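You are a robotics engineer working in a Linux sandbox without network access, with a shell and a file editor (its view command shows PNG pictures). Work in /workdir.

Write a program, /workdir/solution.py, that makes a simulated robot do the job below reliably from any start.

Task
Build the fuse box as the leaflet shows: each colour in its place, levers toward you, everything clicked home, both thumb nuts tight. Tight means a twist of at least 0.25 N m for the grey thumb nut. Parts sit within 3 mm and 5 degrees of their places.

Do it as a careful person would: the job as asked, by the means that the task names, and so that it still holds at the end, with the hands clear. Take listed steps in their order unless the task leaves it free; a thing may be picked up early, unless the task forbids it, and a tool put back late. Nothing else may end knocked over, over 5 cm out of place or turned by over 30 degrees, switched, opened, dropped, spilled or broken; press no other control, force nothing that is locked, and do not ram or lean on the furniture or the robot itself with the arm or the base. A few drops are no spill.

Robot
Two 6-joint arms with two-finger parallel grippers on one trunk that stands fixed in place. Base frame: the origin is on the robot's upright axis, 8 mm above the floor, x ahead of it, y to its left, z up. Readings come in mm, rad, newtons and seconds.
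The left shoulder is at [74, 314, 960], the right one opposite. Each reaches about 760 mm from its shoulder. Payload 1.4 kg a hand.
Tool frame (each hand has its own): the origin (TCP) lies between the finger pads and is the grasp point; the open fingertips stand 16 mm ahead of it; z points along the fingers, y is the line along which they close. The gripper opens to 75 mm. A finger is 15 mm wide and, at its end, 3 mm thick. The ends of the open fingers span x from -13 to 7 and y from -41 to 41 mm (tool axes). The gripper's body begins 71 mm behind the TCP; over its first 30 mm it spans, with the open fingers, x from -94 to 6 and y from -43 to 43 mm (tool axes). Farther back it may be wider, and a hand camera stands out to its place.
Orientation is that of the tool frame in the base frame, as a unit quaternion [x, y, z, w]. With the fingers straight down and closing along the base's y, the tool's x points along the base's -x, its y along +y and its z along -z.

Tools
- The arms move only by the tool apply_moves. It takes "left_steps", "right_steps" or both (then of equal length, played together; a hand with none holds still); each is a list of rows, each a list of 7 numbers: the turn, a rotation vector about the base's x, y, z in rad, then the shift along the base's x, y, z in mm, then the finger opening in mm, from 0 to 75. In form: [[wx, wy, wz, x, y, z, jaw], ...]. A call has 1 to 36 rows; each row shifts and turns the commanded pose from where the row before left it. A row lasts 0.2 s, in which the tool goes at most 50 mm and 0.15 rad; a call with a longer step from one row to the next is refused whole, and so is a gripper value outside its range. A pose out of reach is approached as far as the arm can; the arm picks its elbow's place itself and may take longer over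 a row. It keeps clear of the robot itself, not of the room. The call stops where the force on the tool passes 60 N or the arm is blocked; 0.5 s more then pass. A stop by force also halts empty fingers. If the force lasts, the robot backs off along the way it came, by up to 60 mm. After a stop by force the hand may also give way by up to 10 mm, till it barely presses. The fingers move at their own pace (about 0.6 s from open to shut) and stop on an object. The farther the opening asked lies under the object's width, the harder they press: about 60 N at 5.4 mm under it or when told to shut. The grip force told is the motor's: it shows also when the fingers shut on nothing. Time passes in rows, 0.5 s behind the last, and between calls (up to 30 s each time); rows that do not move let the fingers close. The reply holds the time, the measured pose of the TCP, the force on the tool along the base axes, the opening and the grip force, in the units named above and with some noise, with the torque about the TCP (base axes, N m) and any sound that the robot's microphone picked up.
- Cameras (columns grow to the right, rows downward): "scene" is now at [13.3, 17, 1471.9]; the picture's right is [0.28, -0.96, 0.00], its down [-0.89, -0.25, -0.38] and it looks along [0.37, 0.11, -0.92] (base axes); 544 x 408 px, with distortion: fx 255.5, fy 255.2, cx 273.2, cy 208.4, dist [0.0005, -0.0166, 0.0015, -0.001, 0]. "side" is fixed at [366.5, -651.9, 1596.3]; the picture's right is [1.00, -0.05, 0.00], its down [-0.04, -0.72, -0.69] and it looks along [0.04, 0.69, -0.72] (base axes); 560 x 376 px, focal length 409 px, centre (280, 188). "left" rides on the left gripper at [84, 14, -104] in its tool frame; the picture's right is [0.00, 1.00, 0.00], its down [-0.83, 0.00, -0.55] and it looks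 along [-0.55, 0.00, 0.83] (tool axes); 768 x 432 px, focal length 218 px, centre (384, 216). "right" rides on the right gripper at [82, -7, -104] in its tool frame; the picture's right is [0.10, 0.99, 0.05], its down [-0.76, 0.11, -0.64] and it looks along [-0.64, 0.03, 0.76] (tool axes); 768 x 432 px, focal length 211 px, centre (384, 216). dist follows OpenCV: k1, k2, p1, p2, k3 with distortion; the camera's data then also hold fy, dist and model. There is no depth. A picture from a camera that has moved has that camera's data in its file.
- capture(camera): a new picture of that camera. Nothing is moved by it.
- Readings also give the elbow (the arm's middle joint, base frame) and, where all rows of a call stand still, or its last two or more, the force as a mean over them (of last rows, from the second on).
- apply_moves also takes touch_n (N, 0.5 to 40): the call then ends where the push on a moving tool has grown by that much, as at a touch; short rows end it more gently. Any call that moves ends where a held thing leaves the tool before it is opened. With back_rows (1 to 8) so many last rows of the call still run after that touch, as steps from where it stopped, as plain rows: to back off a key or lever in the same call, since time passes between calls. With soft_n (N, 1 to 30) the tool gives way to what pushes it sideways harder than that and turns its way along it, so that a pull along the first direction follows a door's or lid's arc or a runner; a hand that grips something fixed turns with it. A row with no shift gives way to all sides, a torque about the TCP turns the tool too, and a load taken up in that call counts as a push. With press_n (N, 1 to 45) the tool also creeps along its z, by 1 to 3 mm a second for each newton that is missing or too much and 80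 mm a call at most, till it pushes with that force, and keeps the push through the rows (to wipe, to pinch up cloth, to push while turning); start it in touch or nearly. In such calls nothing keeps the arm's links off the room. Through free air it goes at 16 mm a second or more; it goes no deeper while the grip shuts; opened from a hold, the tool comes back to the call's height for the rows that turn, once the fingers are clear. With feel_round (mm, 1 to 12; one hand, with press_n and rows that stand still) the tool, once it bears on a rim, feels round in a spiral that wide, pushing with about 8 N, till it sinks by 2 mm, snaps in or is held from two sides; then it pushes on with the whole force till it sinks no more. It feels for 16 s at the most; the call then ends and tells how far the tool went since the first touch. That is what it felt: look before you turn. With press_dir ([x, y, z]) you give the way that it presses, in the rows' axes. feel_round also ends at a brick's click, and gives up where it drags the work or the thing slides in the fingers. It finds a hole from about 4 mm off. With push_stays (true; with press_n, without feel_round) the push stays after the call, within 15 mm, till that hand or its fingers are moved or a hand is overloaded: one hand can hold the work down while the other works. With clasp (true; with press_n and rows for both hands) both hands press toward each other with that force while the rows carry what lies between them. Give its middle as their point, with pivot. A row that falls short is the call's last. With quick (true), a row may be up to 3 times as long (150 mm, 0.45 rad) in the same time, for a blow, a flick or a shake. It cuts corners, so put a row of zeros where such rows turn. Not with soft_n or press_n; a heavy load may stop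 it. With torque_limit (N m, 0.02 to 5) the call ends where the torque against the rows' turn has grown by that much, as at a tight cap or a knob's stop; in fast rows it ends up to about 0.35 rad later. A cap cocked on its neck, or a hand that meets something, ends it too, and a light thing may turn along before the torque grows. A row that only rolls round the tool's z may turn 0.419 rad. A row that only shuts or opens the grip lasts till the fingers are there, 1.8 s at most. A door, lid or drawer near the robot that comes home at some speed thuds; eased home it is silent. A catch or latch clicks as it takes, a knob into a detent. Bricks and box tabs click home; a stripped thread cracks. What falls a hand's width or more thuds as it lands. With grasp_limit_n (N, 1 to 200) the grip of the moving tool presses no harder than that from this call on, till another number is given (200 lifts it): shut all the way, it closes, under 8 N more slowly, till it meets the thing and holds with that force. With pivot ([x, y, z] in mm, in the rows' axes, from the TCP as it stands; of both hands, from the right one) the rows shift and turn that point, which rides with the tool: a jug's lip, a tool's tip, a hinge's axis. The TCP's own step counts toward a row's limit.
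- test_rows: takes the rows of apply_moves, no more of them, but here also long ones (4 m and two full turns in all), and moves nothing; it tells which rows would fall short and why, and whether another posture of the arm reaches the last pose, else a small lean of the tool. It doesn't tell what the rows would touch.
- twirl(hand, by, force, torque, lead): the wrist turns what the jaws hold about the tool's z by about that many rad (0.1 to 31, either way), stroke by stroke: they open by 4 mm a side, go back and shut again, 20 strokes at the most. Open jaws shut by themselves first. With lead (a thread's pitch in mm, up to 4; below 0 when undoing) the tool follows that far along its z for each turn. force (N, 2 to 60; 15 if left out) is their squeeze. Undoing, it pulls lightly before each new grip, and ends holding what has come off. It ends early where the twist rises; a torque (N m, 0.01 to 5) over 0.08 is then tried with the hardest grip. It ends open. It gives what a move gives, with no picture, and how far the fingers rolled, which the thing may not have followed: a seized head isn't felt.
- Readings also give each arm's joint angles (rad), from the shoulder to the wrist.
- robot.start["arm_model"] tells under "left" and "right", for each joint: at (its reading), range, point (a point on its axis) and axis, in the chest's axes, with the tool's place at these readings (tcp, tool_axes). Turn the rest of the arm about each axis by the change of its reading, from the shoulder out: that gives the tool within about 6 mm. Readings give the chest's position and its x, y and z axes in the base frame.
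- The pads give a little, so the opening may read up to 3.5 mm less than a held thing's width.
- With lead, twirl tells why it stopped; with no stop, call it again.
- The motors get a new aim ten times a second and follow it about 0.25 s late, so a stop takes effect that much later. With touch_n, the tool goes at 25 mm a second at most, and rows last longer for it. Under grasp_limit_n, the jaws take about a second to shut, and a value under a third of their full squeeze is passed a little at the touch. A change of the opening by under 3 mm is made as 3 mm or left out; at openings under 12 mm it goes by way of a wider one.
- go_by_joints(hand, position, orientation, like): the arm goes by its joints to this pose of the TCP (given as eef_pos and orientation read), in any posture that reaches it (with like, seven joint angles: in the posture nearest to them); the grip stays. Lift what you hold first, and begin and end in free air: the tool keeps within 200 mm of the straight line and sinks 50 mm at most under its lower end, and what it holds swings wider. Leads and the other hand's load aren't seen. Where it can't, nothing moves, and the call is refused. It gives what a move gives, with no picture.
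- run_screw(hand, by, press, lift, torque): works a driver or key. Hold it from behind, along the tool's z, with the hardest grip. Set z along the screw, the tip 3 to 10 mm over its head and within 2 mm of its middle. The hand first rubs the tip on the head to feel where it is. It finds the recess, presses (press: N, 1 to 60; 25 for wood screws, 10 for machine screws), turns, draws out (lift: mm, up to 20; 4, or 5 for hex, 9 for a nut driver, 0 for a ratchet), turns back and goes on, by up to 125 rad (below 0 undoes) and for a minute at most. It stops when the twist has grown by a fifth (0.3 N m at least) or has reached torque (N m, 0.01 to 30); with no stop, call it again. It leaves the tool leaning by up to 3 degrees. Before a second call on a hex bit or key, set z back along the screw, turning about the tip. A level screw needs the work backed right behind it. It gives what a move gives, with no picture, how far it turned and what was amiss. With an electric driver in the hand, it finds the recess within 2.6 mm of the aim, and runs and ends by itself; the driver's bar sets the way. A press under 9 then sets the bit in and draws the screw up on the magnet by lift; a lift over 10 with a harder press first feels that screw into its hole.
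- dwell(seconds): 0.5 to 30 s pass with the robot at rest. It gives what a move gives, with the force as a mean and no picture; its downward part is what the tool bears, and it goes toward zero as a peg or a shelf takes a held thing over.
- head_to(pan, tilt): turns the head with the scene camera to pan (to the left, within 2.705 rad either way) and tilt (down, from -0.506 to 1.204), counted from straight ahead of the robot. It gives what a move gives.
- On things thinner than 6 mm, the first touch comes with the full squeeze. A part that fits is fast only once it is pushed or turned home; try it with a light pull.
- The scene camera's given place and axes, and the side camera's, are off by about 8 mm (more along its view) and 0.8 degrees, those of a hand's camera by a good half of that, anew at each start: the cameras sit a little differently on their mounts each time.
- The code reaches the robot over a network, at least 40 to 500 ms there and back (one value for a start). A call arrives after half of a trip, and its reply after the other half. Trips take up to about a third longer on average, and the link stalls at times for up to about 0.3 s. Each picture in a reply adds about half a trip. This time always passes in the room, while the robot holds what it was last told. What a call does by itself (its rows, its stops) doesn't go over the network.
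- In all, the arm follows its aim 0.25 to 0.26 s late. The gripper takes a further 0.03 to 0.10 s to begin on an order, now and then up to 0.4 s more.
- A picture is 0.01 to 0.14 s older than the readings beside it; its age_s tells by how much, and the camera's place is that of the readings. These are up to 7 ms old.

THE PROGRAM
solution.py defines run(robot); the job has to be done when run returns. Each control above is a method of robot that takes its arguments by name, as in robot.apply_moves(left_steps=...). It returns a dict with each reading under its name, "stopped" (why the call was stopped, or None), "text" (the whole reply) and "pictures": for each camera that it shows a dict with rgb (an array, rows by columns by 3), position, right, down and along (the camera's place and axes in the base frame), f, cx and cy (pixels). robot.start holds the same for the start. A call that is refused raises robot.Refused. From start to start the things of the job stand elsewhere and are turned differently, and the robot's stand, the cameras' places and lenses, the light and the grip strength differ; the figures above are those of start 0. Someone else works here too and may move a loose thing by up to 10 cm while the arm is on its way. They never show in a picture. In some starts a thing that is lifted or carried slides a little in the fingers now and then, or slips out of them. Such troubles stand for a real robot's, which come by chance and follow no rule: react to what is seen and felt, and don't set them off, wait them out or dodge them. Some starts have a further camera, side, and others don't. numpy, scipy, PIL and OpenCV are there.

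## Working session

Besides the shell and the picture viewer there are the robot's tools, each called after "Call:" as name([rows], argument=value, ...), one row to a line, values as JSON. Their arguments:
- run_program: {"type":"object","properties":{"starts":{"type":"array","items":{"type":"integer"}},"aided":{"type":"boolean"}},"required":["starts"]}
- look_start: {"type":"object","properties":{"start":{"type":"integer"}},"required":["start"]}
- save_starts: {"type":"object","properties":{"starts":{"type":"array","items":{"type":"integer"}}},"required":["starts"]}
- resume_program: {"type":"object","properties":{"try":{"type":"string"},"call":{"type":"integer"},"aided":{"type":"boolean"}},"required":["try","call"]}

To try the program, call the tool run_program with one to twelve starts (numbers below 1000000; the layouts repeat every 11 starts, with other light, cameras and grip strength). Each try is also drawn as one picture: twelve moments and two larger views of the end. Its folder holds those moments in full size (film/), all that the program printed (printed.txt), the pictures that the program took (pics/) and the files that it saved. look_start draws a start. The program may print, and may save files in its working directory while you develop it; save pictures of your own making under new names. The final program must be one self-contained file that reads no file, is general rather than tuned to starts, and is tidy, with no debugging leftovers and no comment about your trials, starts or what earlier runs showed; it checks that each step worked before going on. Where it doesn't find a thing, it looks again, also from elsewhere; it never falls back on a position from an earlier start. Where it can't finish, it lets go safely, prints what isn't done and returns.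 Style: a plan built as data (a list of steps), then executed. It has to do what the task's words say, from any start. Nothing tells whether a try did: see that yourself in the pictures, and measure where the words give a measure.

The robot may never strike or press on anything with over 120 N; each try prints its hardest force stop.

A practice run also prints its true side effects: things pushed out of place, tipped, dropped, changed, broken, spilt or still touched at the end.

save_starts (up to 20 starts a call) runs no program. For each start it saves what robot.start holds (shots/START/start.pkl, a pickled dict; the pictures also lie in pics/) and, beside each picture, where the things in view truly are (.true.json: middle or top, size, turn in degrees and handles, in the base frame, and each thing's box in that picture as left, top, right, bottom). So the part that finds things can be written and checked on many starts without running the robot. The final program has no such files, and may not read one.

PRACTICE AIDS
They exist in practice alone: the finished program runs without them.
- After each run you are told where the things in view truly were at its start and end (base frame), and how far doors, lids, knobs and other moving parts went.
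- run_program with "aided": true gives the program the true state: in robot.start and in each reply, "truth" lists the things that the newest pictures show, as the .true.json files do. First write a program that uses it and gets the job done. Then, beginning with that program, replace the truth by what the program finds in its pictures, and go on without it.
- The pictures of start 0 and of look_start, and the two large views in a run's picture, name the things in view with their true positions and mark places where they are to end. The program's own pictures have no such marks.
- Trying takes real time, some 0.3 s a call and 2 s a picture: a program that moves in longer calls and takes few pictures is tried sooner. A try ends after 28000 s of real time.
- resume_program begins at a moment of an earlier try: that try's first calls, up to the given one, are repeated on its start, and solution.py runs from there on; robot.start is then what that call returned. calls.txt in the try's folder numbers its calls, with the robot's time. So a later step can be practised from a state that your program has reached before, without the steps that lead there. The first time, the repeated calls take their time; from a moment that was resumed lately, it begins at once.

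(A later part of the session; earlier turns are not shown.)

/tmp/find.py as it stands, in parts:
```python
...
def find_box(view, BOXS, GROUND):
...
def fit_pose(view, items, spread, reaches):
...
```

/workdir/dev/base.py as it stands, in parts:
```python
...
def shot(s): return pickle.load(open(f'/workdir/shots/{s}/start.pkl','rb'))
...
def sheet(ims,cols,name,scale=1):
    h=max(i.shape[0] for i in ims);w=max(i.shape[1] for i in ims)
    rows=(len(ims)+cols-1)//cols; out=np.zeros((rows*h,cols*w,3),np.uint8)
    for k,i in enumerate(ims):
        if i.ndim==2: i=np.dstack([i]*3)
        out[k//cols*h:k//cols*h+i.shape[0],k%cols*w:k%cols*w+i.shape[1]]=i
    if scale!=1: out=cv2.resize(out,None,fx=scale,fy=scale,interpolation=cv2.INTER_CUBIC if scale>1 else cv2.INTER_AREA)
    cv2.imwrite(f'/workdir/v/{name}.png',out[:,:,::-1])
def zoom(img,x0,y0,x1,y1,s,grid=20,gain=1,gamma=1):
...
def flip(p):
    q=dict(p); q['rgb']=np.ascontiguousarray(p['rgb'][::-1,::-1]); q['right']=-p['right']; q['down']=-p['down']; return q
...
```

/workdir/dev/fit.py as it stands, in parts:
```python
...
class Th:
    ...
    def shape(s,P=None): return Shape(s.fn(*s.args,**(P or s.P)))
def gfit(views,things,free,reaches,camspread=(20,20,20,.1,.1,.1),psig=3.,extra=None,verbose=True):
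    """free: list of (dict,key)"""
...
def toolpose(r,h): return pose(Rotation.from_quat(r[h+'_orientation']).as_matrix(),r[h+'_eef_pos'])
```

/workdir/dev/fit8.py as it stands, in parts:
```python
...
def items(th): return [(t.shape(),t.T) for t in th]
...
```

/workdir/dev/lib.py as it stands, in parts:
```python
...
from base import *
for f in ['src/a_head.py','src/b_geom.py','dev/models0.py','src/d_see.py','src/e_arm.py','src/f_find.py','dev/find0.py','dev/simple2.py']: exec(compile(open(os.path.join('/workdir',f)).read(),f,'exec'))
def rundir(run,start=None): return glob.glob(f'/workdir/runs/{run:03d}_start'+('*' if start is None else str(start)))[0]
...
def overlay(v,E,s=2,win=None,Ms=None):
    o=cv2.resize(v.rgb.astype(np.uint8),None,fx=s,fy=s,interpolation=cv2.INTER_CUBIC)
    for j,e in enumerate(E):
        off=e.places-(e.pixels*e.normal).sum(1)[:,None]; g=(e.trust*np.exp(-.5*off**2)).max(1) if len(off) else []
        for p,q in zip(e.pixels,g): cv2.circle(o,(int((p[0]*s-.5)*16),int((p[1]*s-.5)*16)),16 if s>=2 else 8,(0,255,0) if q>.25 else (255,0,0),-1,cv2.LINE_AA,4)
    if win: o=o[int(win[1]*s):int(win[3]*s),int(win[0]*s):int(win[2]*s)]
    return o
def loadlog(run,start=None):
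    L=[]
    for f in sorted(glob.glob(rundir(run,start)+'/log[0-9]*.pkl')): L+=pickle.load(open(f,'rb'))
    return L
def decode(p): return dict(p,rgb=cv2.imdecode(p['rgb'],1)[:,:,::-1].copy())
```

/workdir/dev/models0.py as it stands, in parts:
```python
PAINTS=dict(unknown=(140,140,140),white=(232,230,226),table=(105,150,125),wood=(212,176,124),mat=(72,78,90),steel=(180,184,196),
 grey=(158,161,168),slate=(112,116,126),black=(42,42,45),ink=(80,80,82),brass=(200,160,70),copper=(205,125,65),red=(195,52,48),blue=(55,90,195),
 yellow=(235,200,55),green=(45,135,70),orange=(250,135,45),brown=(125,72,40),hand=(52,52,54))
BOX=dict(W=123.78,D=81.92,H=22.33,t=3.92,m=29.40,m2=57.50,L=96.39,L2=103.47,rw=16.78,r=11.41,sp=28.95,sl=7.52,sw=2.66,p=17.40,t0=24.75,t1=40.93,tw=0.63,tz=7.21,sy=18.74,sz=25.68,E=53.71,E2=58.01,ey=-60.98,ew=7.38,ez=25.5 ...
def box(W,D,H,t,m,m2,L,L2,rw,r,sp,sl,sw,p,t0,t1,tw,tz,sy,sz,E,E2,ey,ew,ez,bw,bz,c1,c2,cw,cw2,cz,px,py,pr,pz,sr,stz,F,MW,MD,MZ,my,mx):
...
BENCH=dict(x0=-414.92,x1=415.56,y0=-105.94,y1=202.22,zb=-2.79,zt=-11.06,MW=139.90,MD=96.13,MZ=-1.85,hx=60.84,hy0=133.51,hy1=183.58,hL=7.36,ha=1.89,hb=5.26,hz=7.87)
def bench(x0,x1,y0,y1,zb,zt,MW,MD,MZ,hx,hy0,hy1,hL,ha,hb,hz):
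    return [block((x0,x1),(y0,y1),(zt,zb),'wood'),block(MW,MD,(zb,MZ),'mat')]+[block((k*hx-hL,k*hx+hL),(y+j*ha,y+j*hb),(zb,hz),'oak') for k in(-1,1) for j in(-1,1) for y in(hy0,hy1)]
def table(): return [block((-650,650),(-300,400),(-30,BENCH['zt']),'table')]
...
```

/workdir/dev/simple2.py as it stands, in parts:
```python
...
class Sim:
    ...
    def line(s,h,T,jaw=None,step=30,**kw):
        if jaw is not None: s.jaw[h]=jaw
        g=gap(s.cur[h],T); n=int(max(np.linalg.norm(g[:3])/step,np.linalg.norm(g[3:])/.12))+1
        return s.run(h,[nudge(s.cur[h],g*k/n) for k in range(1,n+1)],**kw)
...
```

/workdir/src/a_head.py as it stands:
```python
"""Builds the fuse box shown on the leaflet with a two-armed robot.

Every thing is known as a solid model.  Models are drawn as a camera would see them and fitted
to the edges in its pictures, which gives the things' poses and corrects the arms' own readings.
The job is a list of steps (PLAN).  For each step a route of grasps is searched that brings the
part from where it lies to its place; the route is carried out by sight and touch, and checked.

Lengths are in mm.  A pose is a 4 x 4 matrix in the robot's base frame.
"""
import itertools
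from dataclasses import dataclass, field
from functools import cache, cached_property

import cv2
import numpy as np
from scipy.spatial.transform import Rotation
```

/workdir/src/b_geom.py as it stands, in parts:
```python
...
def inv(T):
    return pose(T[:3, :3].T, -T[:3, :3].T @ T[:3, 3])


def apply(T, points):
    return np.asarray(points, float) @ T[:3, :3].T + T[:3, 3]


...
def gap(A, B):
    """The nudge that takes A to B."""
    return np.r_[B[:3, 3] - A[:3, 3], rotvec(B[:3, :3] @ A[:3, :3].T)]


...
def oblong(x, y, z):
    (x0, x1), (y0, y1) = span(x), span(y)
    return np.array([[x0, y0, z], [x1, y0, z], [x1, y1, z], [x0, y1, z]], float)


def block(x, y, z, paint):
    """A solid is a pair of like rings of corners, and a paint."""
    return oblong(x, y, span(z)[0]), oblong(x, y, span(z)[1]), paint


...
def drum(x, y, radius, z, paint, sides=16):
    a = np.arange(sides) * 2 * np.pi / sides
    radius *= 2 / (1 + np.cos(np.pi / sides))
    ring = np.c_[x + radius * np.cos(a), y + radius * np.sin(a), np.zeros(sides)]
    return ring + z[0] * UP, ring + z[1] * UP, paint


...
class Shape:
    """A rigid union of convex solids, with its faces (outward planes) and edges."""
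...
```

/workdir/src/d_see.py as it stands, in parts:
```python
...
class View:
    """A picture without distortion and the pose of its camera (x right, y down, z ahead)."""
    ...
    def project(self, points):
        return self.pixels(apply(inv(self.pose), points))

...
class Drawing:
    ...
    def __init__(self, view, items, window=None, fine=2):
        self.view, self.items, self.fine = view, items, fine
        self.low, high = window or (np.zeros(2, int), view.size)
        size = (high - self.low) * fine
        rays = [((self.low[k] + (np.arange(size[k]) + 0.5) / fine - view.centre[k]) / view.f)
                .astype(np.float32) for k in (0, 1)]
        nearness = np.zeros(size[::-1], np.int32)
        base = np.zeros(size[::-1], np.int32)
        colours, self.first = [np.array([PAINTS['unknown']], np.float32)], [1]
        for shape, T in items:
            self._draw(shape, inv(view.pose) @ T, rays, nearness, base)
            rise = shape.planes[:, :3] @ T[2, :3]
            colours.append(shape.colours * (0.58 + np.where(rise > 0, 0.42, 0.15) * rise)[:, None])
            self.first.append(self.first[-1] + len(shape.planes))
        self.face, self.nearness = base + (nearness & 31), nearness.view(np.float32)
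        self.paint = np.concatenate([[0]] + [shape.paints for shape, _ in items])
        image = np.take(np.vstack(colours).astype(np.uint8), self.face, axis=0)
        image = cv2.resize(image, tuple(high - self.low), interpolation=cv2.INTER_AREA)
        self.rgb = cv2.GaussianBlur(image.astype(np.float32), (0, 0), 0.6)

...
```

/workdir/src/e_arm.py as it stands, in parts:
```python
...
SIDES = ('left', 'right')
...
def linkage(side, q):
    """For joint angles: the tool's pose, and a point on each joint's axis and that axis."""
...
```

View /workdir/v/a.png

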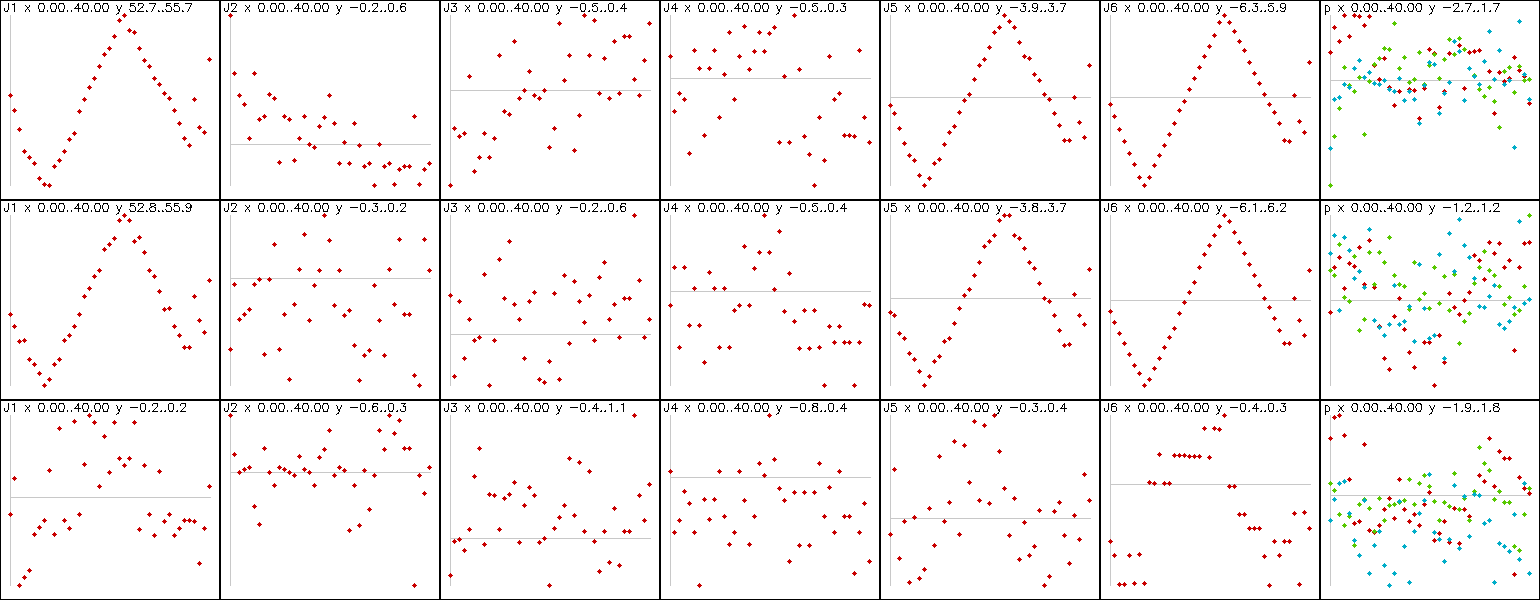

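```bash
cd /workdir && cat > /tmp/t.py <<'E'
exec(open('/workdir/dev/lib.py').read())
for st in range(11):
    L=[e for e in loadlog(9,st) if 'q' in e]; h=L[0]['h']
    G=np.array([gap(linkage(h,e['q'])[0],toolpose(e['r'],h)) for e in L])*[1,1,1,57.3,57.3,57.3]; S=G[4:36]; Z=S-S.mean(0)
    F=np.array([e['r'][h+'_wrist_force'] for e in L])
    print(st,'first',np.linalg.norm(G[:4,:3],axis=1).round(1),'mean',S.mean(0)[:3].round(1),'sd',S.std(0).round(2),'ac',((Z[1:]*Z[:-1]).mean(0)/Z.var(0))[:3].round(1),'hold',(G[36]-G[35])[:3].round(1),'dith',G[37:,:3].std().round(2),'F',F.std(0).round(1))
    if st==4: print(G[:,:3].T.round(1)); print(np.diff([e['r']['clock'] for e in L]).round(1))
E
OMP_NUM_THREADS=1 python /tmp/t.py
```

```text
0 first [3.3 2.  1.3 1.7] mean [0.3 0.2 0.1] sd [0.73 0.6  0.5  0.13 0.2  0.22] ac [0.6 0.5 0.2] hold [0.1 0.1 0.1] dith 0.74 F [3.  1.8 1. ]
1 first [0.2 0.3 0.6 0.4] mean [-0.2 -0.2 -0.5] sd [0.43 0.35 0.63 0.13 0.11 0.16] ac [0.6 0.5 0.7] hold [-0.5  0.1 -0.5] dith 0.44 F [3.5 1.9 1.1]
2 first [0.8 1.1 1.  0.9] mean [-0.   0.2  0.1] sd [0.6  0.36 0.52 0.14 0.17 0.22] ac [0.7 0.1 0.2] hold [0.1 0.1 0.1] dith 0.57 F [2.7 1.3 1.1]
3 first [2.9 1.5 2.1 2.9] mean [0.2 0.3 0.1] sd [0.65 0.66 0.99 0.14 0.26 0.18] ac [0.6 0.4 0.7] hold [0. 0. 0.] dith 0.49 F [2.7 1.5 1. ]
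4 first [1.4 1.7 1.8 1.5] mean [-0.2 -0.1 -0.8] sd [0.61 0.42 0.64 0.16 0.1  0.19] ac [0.3 0.4 0.2] hold [ 0.   0.  -0.1] dith 0.76 F [3.6 1.9 0.8]
[[ 1.2  1.7  1.8  1.3  0.4 -0.6 -0.5  1.1 -0.7 -0.8 -0.6 -0.3 -0.  -0.5  0.3 -0.3 -0.5 -0.4 -0.6 -0.2  0.1 -1.  -0.8 -0.6 -1.  -0.3 -1.  -0.3 -0.4  0.1  0.5
   0.3  1.2  0.2  1.   0.8  0.8 -1.7  0.4  0.2  0.1]
 [ 0.3  0.1 -0.4 -0.6 -0.5 -1.1 -0.2 -0.1 -0.3 -0.8 -0.1 -0.5 -0.2 -0.2 -0.1 -0.1  0.3 -0.2  0.3  0.4  0.2 -0.1 -0.5 -0.1 -0.2  0.5 -0.3 -0.1 -0.5  0.1  1.
   0.7  0.6 -0.1  0.1 -0.1 -0.1 -1.1 -1.2 -0.4  0.2]
 [-0.5 -0.1  0.3  0.3 -0.4 -1.  -1.3 -0.1 -1.7 -1.1 -0.8 -1.5 -1.9 -1.7 -0.1 -1.1 -1.9 -0.8 -0.4 -0.1  0.5 -0.8 -0.9 -1.4 -0.9  0.2 -1.1 -0.  -0.9  0.   0.
  -0.6 -0.5 -1.9 -1.  -1.1 -1.2 -0.4 -1.4  0.3 -1.7]]
[1.1 1.3 1.2 1.3 1.2 1.1 1.2 1.2 1.1 1.2 1.2 1.2 1.2 1.3 1.2 1.1 1.2 1.2 1.2 1.3 1.2 1.2 1.4 1.2 1.1 1.4 1.3 1.2 1.1 1.3 1.2 1.2 1.3 1.2 1.2 3.2 4.6 4.7 4.5
 4.7]
5 first [2.1 0.9 1.3 0.9] mean [-0.5  0.  -0.7] sd [0.45 0.29 0.58 0.17 0.17 0.22] ac [0.5 0.3 0.5] hold [0.  0.1 0. ] dith 0.62 F [2.8 1.5 0.9]
6 first [0.8 0.7 1.7 1.1] mean [0.2 0.  0.1] sd [0.59 0.36 0.65 0.14 0.12 0.26] ac [0.5 0.6 0.5] hold [0. 0. 0.] dith 0.42 F [2.9 1.5 1. ]
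7 first [1.9 2.  1.3 1.2] mean [-0.1 -0.1 -0.2] sd [0.47 0.58 0.68 0.14 0.14 0.26] ac [0.2 0.5 0.3] hold [0. 0. 0.] dith 0.48 F [3.4 1.7 1. ]
8 first [1.4 0.5 1.4 0.5] mean [ 0.  -0.3 -0.2] sd [0.5  0.36 0.63 0.13 0.14 0.24] ac [0.5 0.  0.3] hold [0.1 0.3 0.1] dith 0.29 F [2.5 1.3 1. ]
9 first [2.1 1.1 1.2 0.8] mean [-0.2 -0.4 -0.1] sd [0.52 0.38 0.6  0.2  0.09 0.24] ac [0.3 0.2 0.4] hold [0. 0. 0.] dith 0.5 F [3.  1.7 0.9]
10 first [0.8 0.6 1.2 2.1] mean [ 0.2  0.1 -0.6] sd [0.61 0.44 0.67 0.16 0.1  0.23] ac [0.6 0.1 0.4] hold [-0.2 -0.2 -0.1] dith 0.77 F [3.1 1.7 1. ]
```

```bash
cd /workdir && cat >> dev/lib.py <<'E'
def logviews(run,st,flipped=False):
    out=[]; last=None
    for e in loadlog(run,st):
        if 'left_eef_pos' in e['r']: last=e['r']
        if e['name']=='capture':
            for c,p in e['r']['pictures'].items():
                p=decode(p); v=View(flip(p) if flipped and c in SIDES else p); v.cam=c; v.last=last; v.e=e; v.pic=p
                if c in SIDES: v.tool=toolpose(last,c); v.w=last[c+'_gripper_width']
                out.append(v)
    return out
E
cat > /tmp/t.py <<'E'
exec(open('/workdir/dev/lib.py').read())
V=[v for v in logviews(9,4,True) if v.cam in SIDES]
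for v in V: g=gap(inv(V[0 if v.cam=='left' else 8].tool)@V[0 if v.cam=='left' else 8].told,inv(v.tool)@v.told); print(v.w,(g*[1,1,1,57,57,57]).round(2),end=';')
sheet([zoom(V[i].rgb.astype(np.uint8),130,0,640,290,1.5,0,1.6,.6) for i in(0,1,2,3,8,10)],2,'a')
E
OMP_NUM_THREADS=1 python /tmp/t.py
```

```text
75.0 [0. 0. 0. 0. 0. 0.];49.9 [ 0.85 -0.71  1.11  0.13  0.14 -0.11];25.1 [ 0.56 -0.32  0.01  0.15  0.01 -0.12];0.0 [ 0.15  0.41  0.23  0.18  0.01 -0.08];75.0 [ 0.18 -0.07  0.46  0.12 -0.03 -0.15];75.0 [ 0.52  0.5   0.24  0.06 -0.04 -0.19];9.7 [ 0.14  0.48  0.19  0.23 -0.05  0.  ];75.0 [ 0.2  -0.27 -0.04  0.    0.06 -0.08];75.0 [0. 0. 0. 0. 0. 0.];49.9 [-0.17  0.39  0.21  0.02  0.   -0.  ];25.1 [-0.03  0.36 -0.    0.01  0.02  0.05];0.0 [-0.25  0.38 -0.16  0.03  0.01  0.02];75.0 [ 0.04  0.51 -0.12  0.02 -0.03  0.05];75.0 [ 0.03  0.23  0.13 -0.04  0.02 -0.04];9.9 [-0.02  0.44 -0.14 -0.01  0.05  0.02];74.6 [-0.03  0.44  0.02 -0.04 -0.05  0.04];
```

View /workdir/v/a.png

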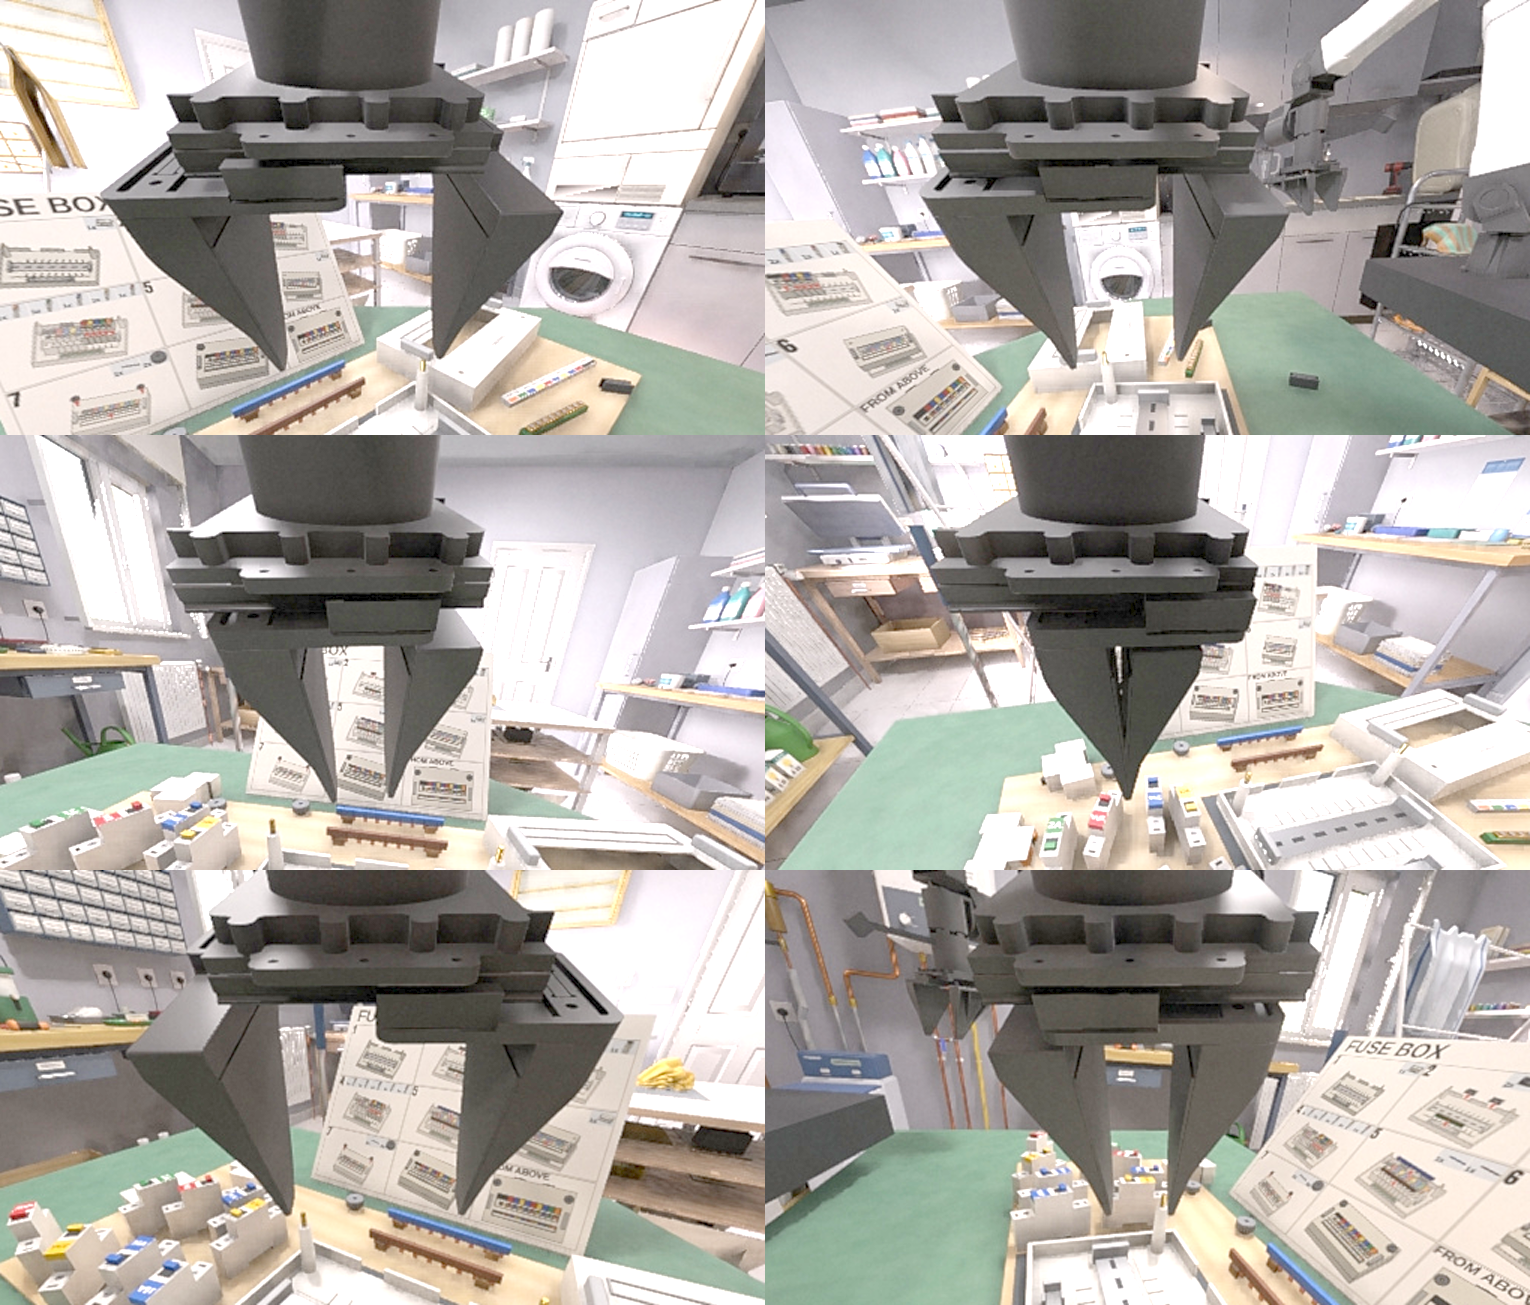

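```bash
cd /workdir && cat > /tmp/t.py <<'E'
exec(open('/workdir/dev/fit.py').read())
_s=sample
def sample(image,pixels): return _s(image.astype(np.float32,copy=False),pixels)
FG=dict(zt=16.,xh=6.5,xh1=6.5,xh2=6.5,xl0=-4.,xl1=-17.,xl2=-55.,yo0=2.5,yo1=6.,yo2=21.,yi0=0.,yi1=.2,yi2=1.,z3=-60.,yo3=22.)
def fing(w,zt,xh,xh1,xh2,xl0,xl1,xl2,yo0,yo1,yo2,yi0,yi1,yi2,z3,yo3):
    s=[]
    for k in(-1,1):
        R=[oblong((xl,x),(k*(w/2+yi),k*(w/2+yo)),z) for z,xl,x,yi,yo in((zt,xl0,xh,yi0,yo0),(0,xl1,xh1,yi1,yo1),(-50,xl2,xh2,yi2,yo2))]
        s+=[(R[1],R[0],'hand'),(R[2],R[1],'hand')]
    return s
def body(w): return [block((-94,8),43,(-92,-64),'hand'),drum(-44,0,29,(-195,-92),'hand')]+[block((-62,7),(k*(w/2+1),k*(w/2+22)),(-64,-50),'hand') for k in(-1,1)]
V=[];TH=[];H=[]
for st in range(11):
    for h in SIDES:
        U=[v for v in logviews(9,st) if v.cam==h][:5]
        for v in U:
            v.pose=v.prior=inv(toolpose(shot(st),h))@View(shot(st)['pictures'][h]).told; v.same=None if v is U[0] else U[0]; v.rgb=v.rgb.astype(np.uint8); v.raw=v.pic=None
            TH.append(Th(fing,FG,np.eye(4),args=(v.w,),only=[v]))
        V+=U; H+=U[:1]
ex=lambda v:[(Shape(body(v.w)),np.eye(4))]
cs=(3,3,4,.008,.008,.008)
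gfit(V,TH,[],(12,8),cs,extra=ex)
for r in((8,6,4),(3,3,3)): gfit(V,TH,[(FG,k) for k in FG if k not in('z3','yo3')],r,cs,psig=2,extra=ex)
G=np.array([gap(v.prior,v.pose) for v in H])*[1,1,1,57.3,57.3,57.3]; print(G.round(1)); print(G.mean(0),G.std(0))
sheet([overlay(V[i],V[i].E,2,(130,130,640,432))[::-1,::-1] for i in(20,22,25,43)],2,'a',.75)
E
OMP_NUM_THREADS=2 python /tmp/t.py
```

```text
support 0.517 rms 0.679 
support 0.49 rms 0.529 zt=14.73(±0.3) xh=6.04(±0.6) xh1=7.50(±0.6) xh2=8.61(±0.6) xl0=-5.75(±0.7) xl1=-18.49(±0.6) xl2=-62.18(±0.8) yo0=3.38 yo1=2.14 yo2=20.58 yi0=0.17 yi1=0.19 yi2=2.97
support 0.497 rms 0.509 zt=14.29(±0.3) xh=6.11(±0.6) xh1=5.74(±0.6) xh2=8.76(±0.6) xl0=-5.81(±0.7) xl1=-18.48(±0.6) xl2=-62.73(±0.7) yo0=3.21 yo1=3.42 yo2=20.13 yi0=0.06 yi1=0.14 yi2=3.01
[[ 1.2  0.6 -0.6 -0.6 -0.2 -0.4]
 [ 1.9 -3.2 -2.7 -0.2  0.4 -0.3]
 [ 2.2 -0.2  1.1 -0.2 -0.1 -0. ]
 [-1.3  1.   6.4 -0.4 -0.4 -0.2]
 [-5.9 -0.9  2.3  0.3 -0.5 -0.4]
 [ 3.4  3.2 -3.7  0.2  0.  -0.3]
 [-0.4 -0.4  0.9 -0.3  0.1  0.1]
 [-5.9  0.4  2.9  0.1 -0.1  0.6]
 [ 3.7 -3.1 -5.4 -0.3 -0.5  0.2]
 [-2.5 -1.9 -3.9 -0.1 -0.2 -0. ]
 [ 0.2 -6.9 -2.   0.5  0.4  0.3]
 [ 1.6  5.1  2.3 -0.8  0.6 -0.3]
 [-2.2 -2.   2.8 -0.5  0.1 -0.4]
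 [-1.3 -4.1  3.5 -0.   0.2  0.1]
 [ 4.9 -1.4 -0.8  0.1  0.1 -0.5]
 [ 0.6 -4.4 -2.6  0.3 -0.4  0.6]]
[ 0.009 -1.131  0.041 -0.12  -0.037 -0.061] [3.031 2.854 3.158 0.334 0.331 0.335]
```

View /workdir/v/a.png

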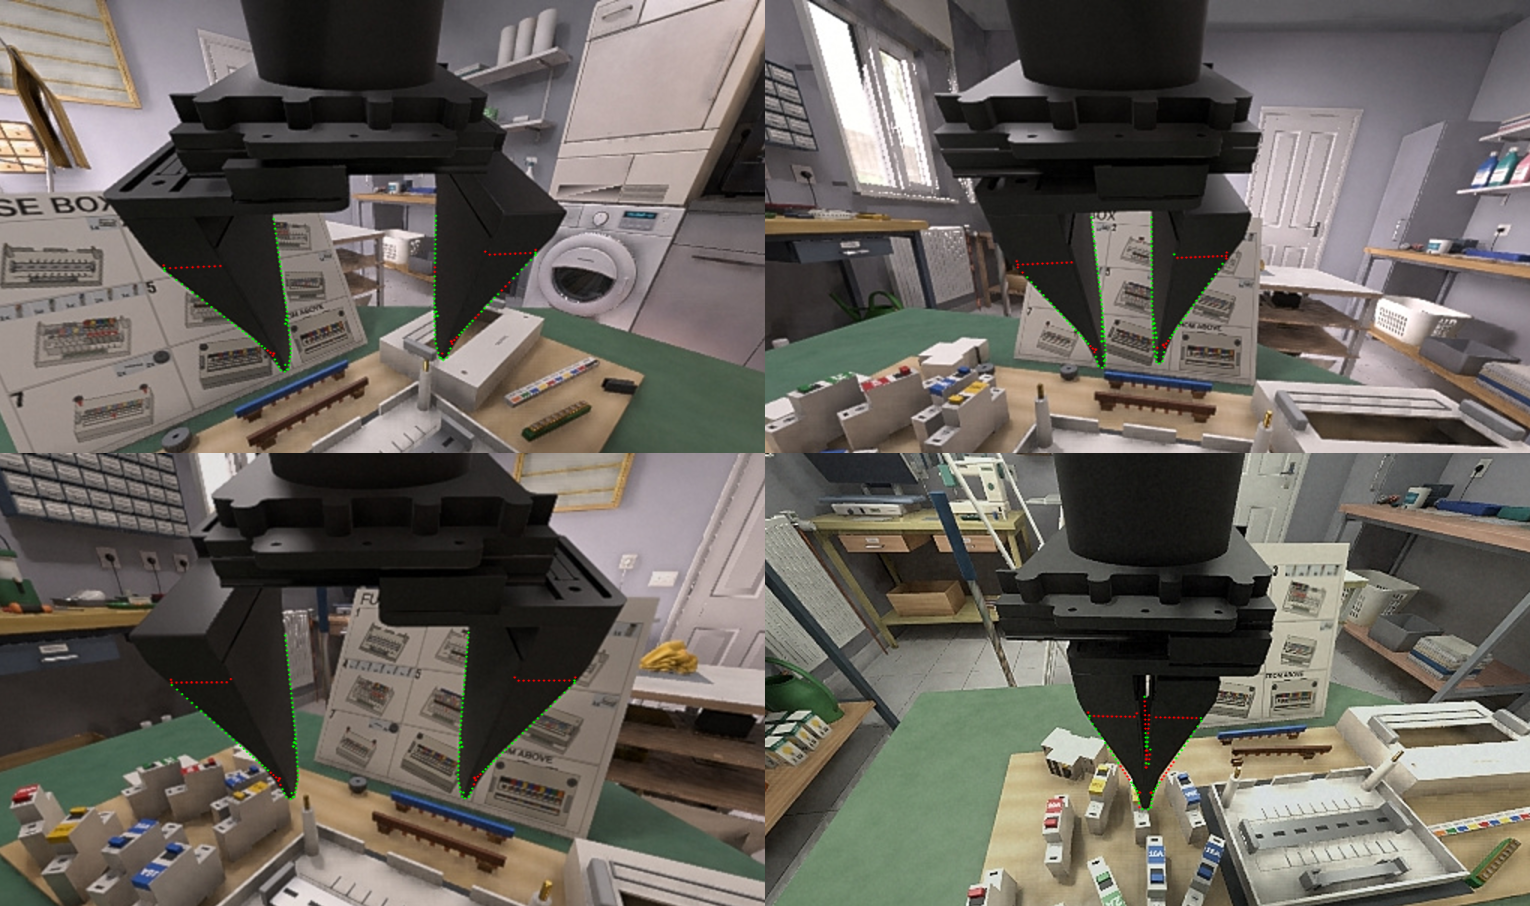

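```bash
cd /workdir && python - <<'E'
s=open('src/d_see.py').read()
s=s.replace("rise = shape.planes[:, :3] @ T[2, :3]\n","rise = shape.planes[:, :3] @ T[2, :3] * (shape.paints != list(PAINTS).index('hand'))\n")
open('src/d_see.py','w').write(s)
s=open('/tmp/t.py').read()
a=s.index("FG=dict"); b=s.index("V=[];TH")
s=s[:a]+'''FG=dict(zt=15.,xh0=6.,xh1=6.5,xh2=7.,xh3=8.,xl0=-6.,xl1=-17.,xl2=-31.,xl3=-53.,yo0=3.,yo1=4.5,yo2=8.5,yo3=16.5,yi0=0.,yi1=.1,yi2=1.,yi3=2.4,z1=2.)
def fing(w,zt,z1,**P):
    s=[]
    for k in(-1,1):
        R=[oblong((P[f'xl{i}'],P[f'xh{i}']),(k*(w/2+P[f'yi{i}']),k*(w/2+P[f'yo{i}'])),z) for i,z in enumerate((zt,z1,-16,-40))]
        s+=[(R[i+1],R[i],'hand') for i in range(3)]
    return s
def body(w): return [block((-94,8),43,(-92,-64),'hand'),drum(-44,0,29,(-195,-92),'hand')]+[(oblong((-76,8),(k*(w/2+3),k*(w/2+24)),-64),oblong((-53,8),(k*(w/2+2.4),k*(w/2+16.5)),-40),'hand') for k in(-1,1)]
'''+s[b:]
s=s.replace("psig=2","psig=1").replace("print(G.round(1)); ","").replace("((8,6,4),(3,3,3))","((6,4,3),(3,2,2))")
open('/tmp/t.py','w').write(s)
E
OMP_NUM_THREADS=2 python /tmp/t.py
cat > /tmp/u.py <<'E'
exec(open('/workdir/dev/lib.py').read())
ims=[]
for st in range(11):
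    v=logviews(9,st)[0]; BS=Shape(box(**BOX)); G=Shape(bench(**BENCH)); B,_=find_box(v,BS,Shape(bench(**BENCH)+table()))
    B,sup,n=fit_pose(v,[(Shape(box(**BOX)+bench(**BENCH)),B),(Shape(table()),B)],[20,20,20,.02,.02,.05],(12,8,4,3))
    X,Y=np.meshgrid(np.arange(-900,900,4.),np.arange(600,-500,-4.)); im=sample(v.rgb,v.project(apply(B,np.dstack([X,Y,X*0-11])))).astype(np.uint8)
    for x in range(-800,900,200): cv2.line(im,((x+900)//4,0),((x+900)//4,300),(255,0,0) if x else (0,0,255))
    for y in range(-400,600,200): cv2.line(im,(0,(600-y)//4),(450,(600-y)//4),(255,0,0) if y else (0,0,255))
    ims.append(im)
sheet(ims,3,'b')
E
python /tmp/u.py
```

```text
support 0.587 rms 0.504 
support 0.626 rms 0.409 zt=14.71(±0.3) xh0=5.64(±0.4) xh1=7.59(±0.3) xh2=7.08(±0.3) xh3=8.46(±0.3) xl0=-5.95(±0.5) xl1=-17.56(±0.4) xl2=-32.30(±0.4) xl3=-52.01(±0.5) yo0=2.44 yo1=3.42 yo2=7.42 yi0=0.13 yi1=0.09 yi2=0.94 yi3=1.98 z1=1.51
support 0.616 rms 0.406 zt=14.61(±0.3) xh0=5.80(±0.4) xh1=7.71(±0.3) xh2=7.37(±0.3) xh3=8.44(±0.3) xl0=-5.90(±0.5) xl1=-17.47(±0.4) xl2=-32.37(±0.4) xl3=-51.50(±0.5) yo0=2.36 yo1=3.38 yo2=7.21 yi0=0.14 yi1=0.15 yi2=0.98 yi3=1.89 z1=1.82
[-0.207 -1.159  0.042 -0.145 -0.023 -0.055] [3.027 2.728 3.156 0.393 0.389 0.355]
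```

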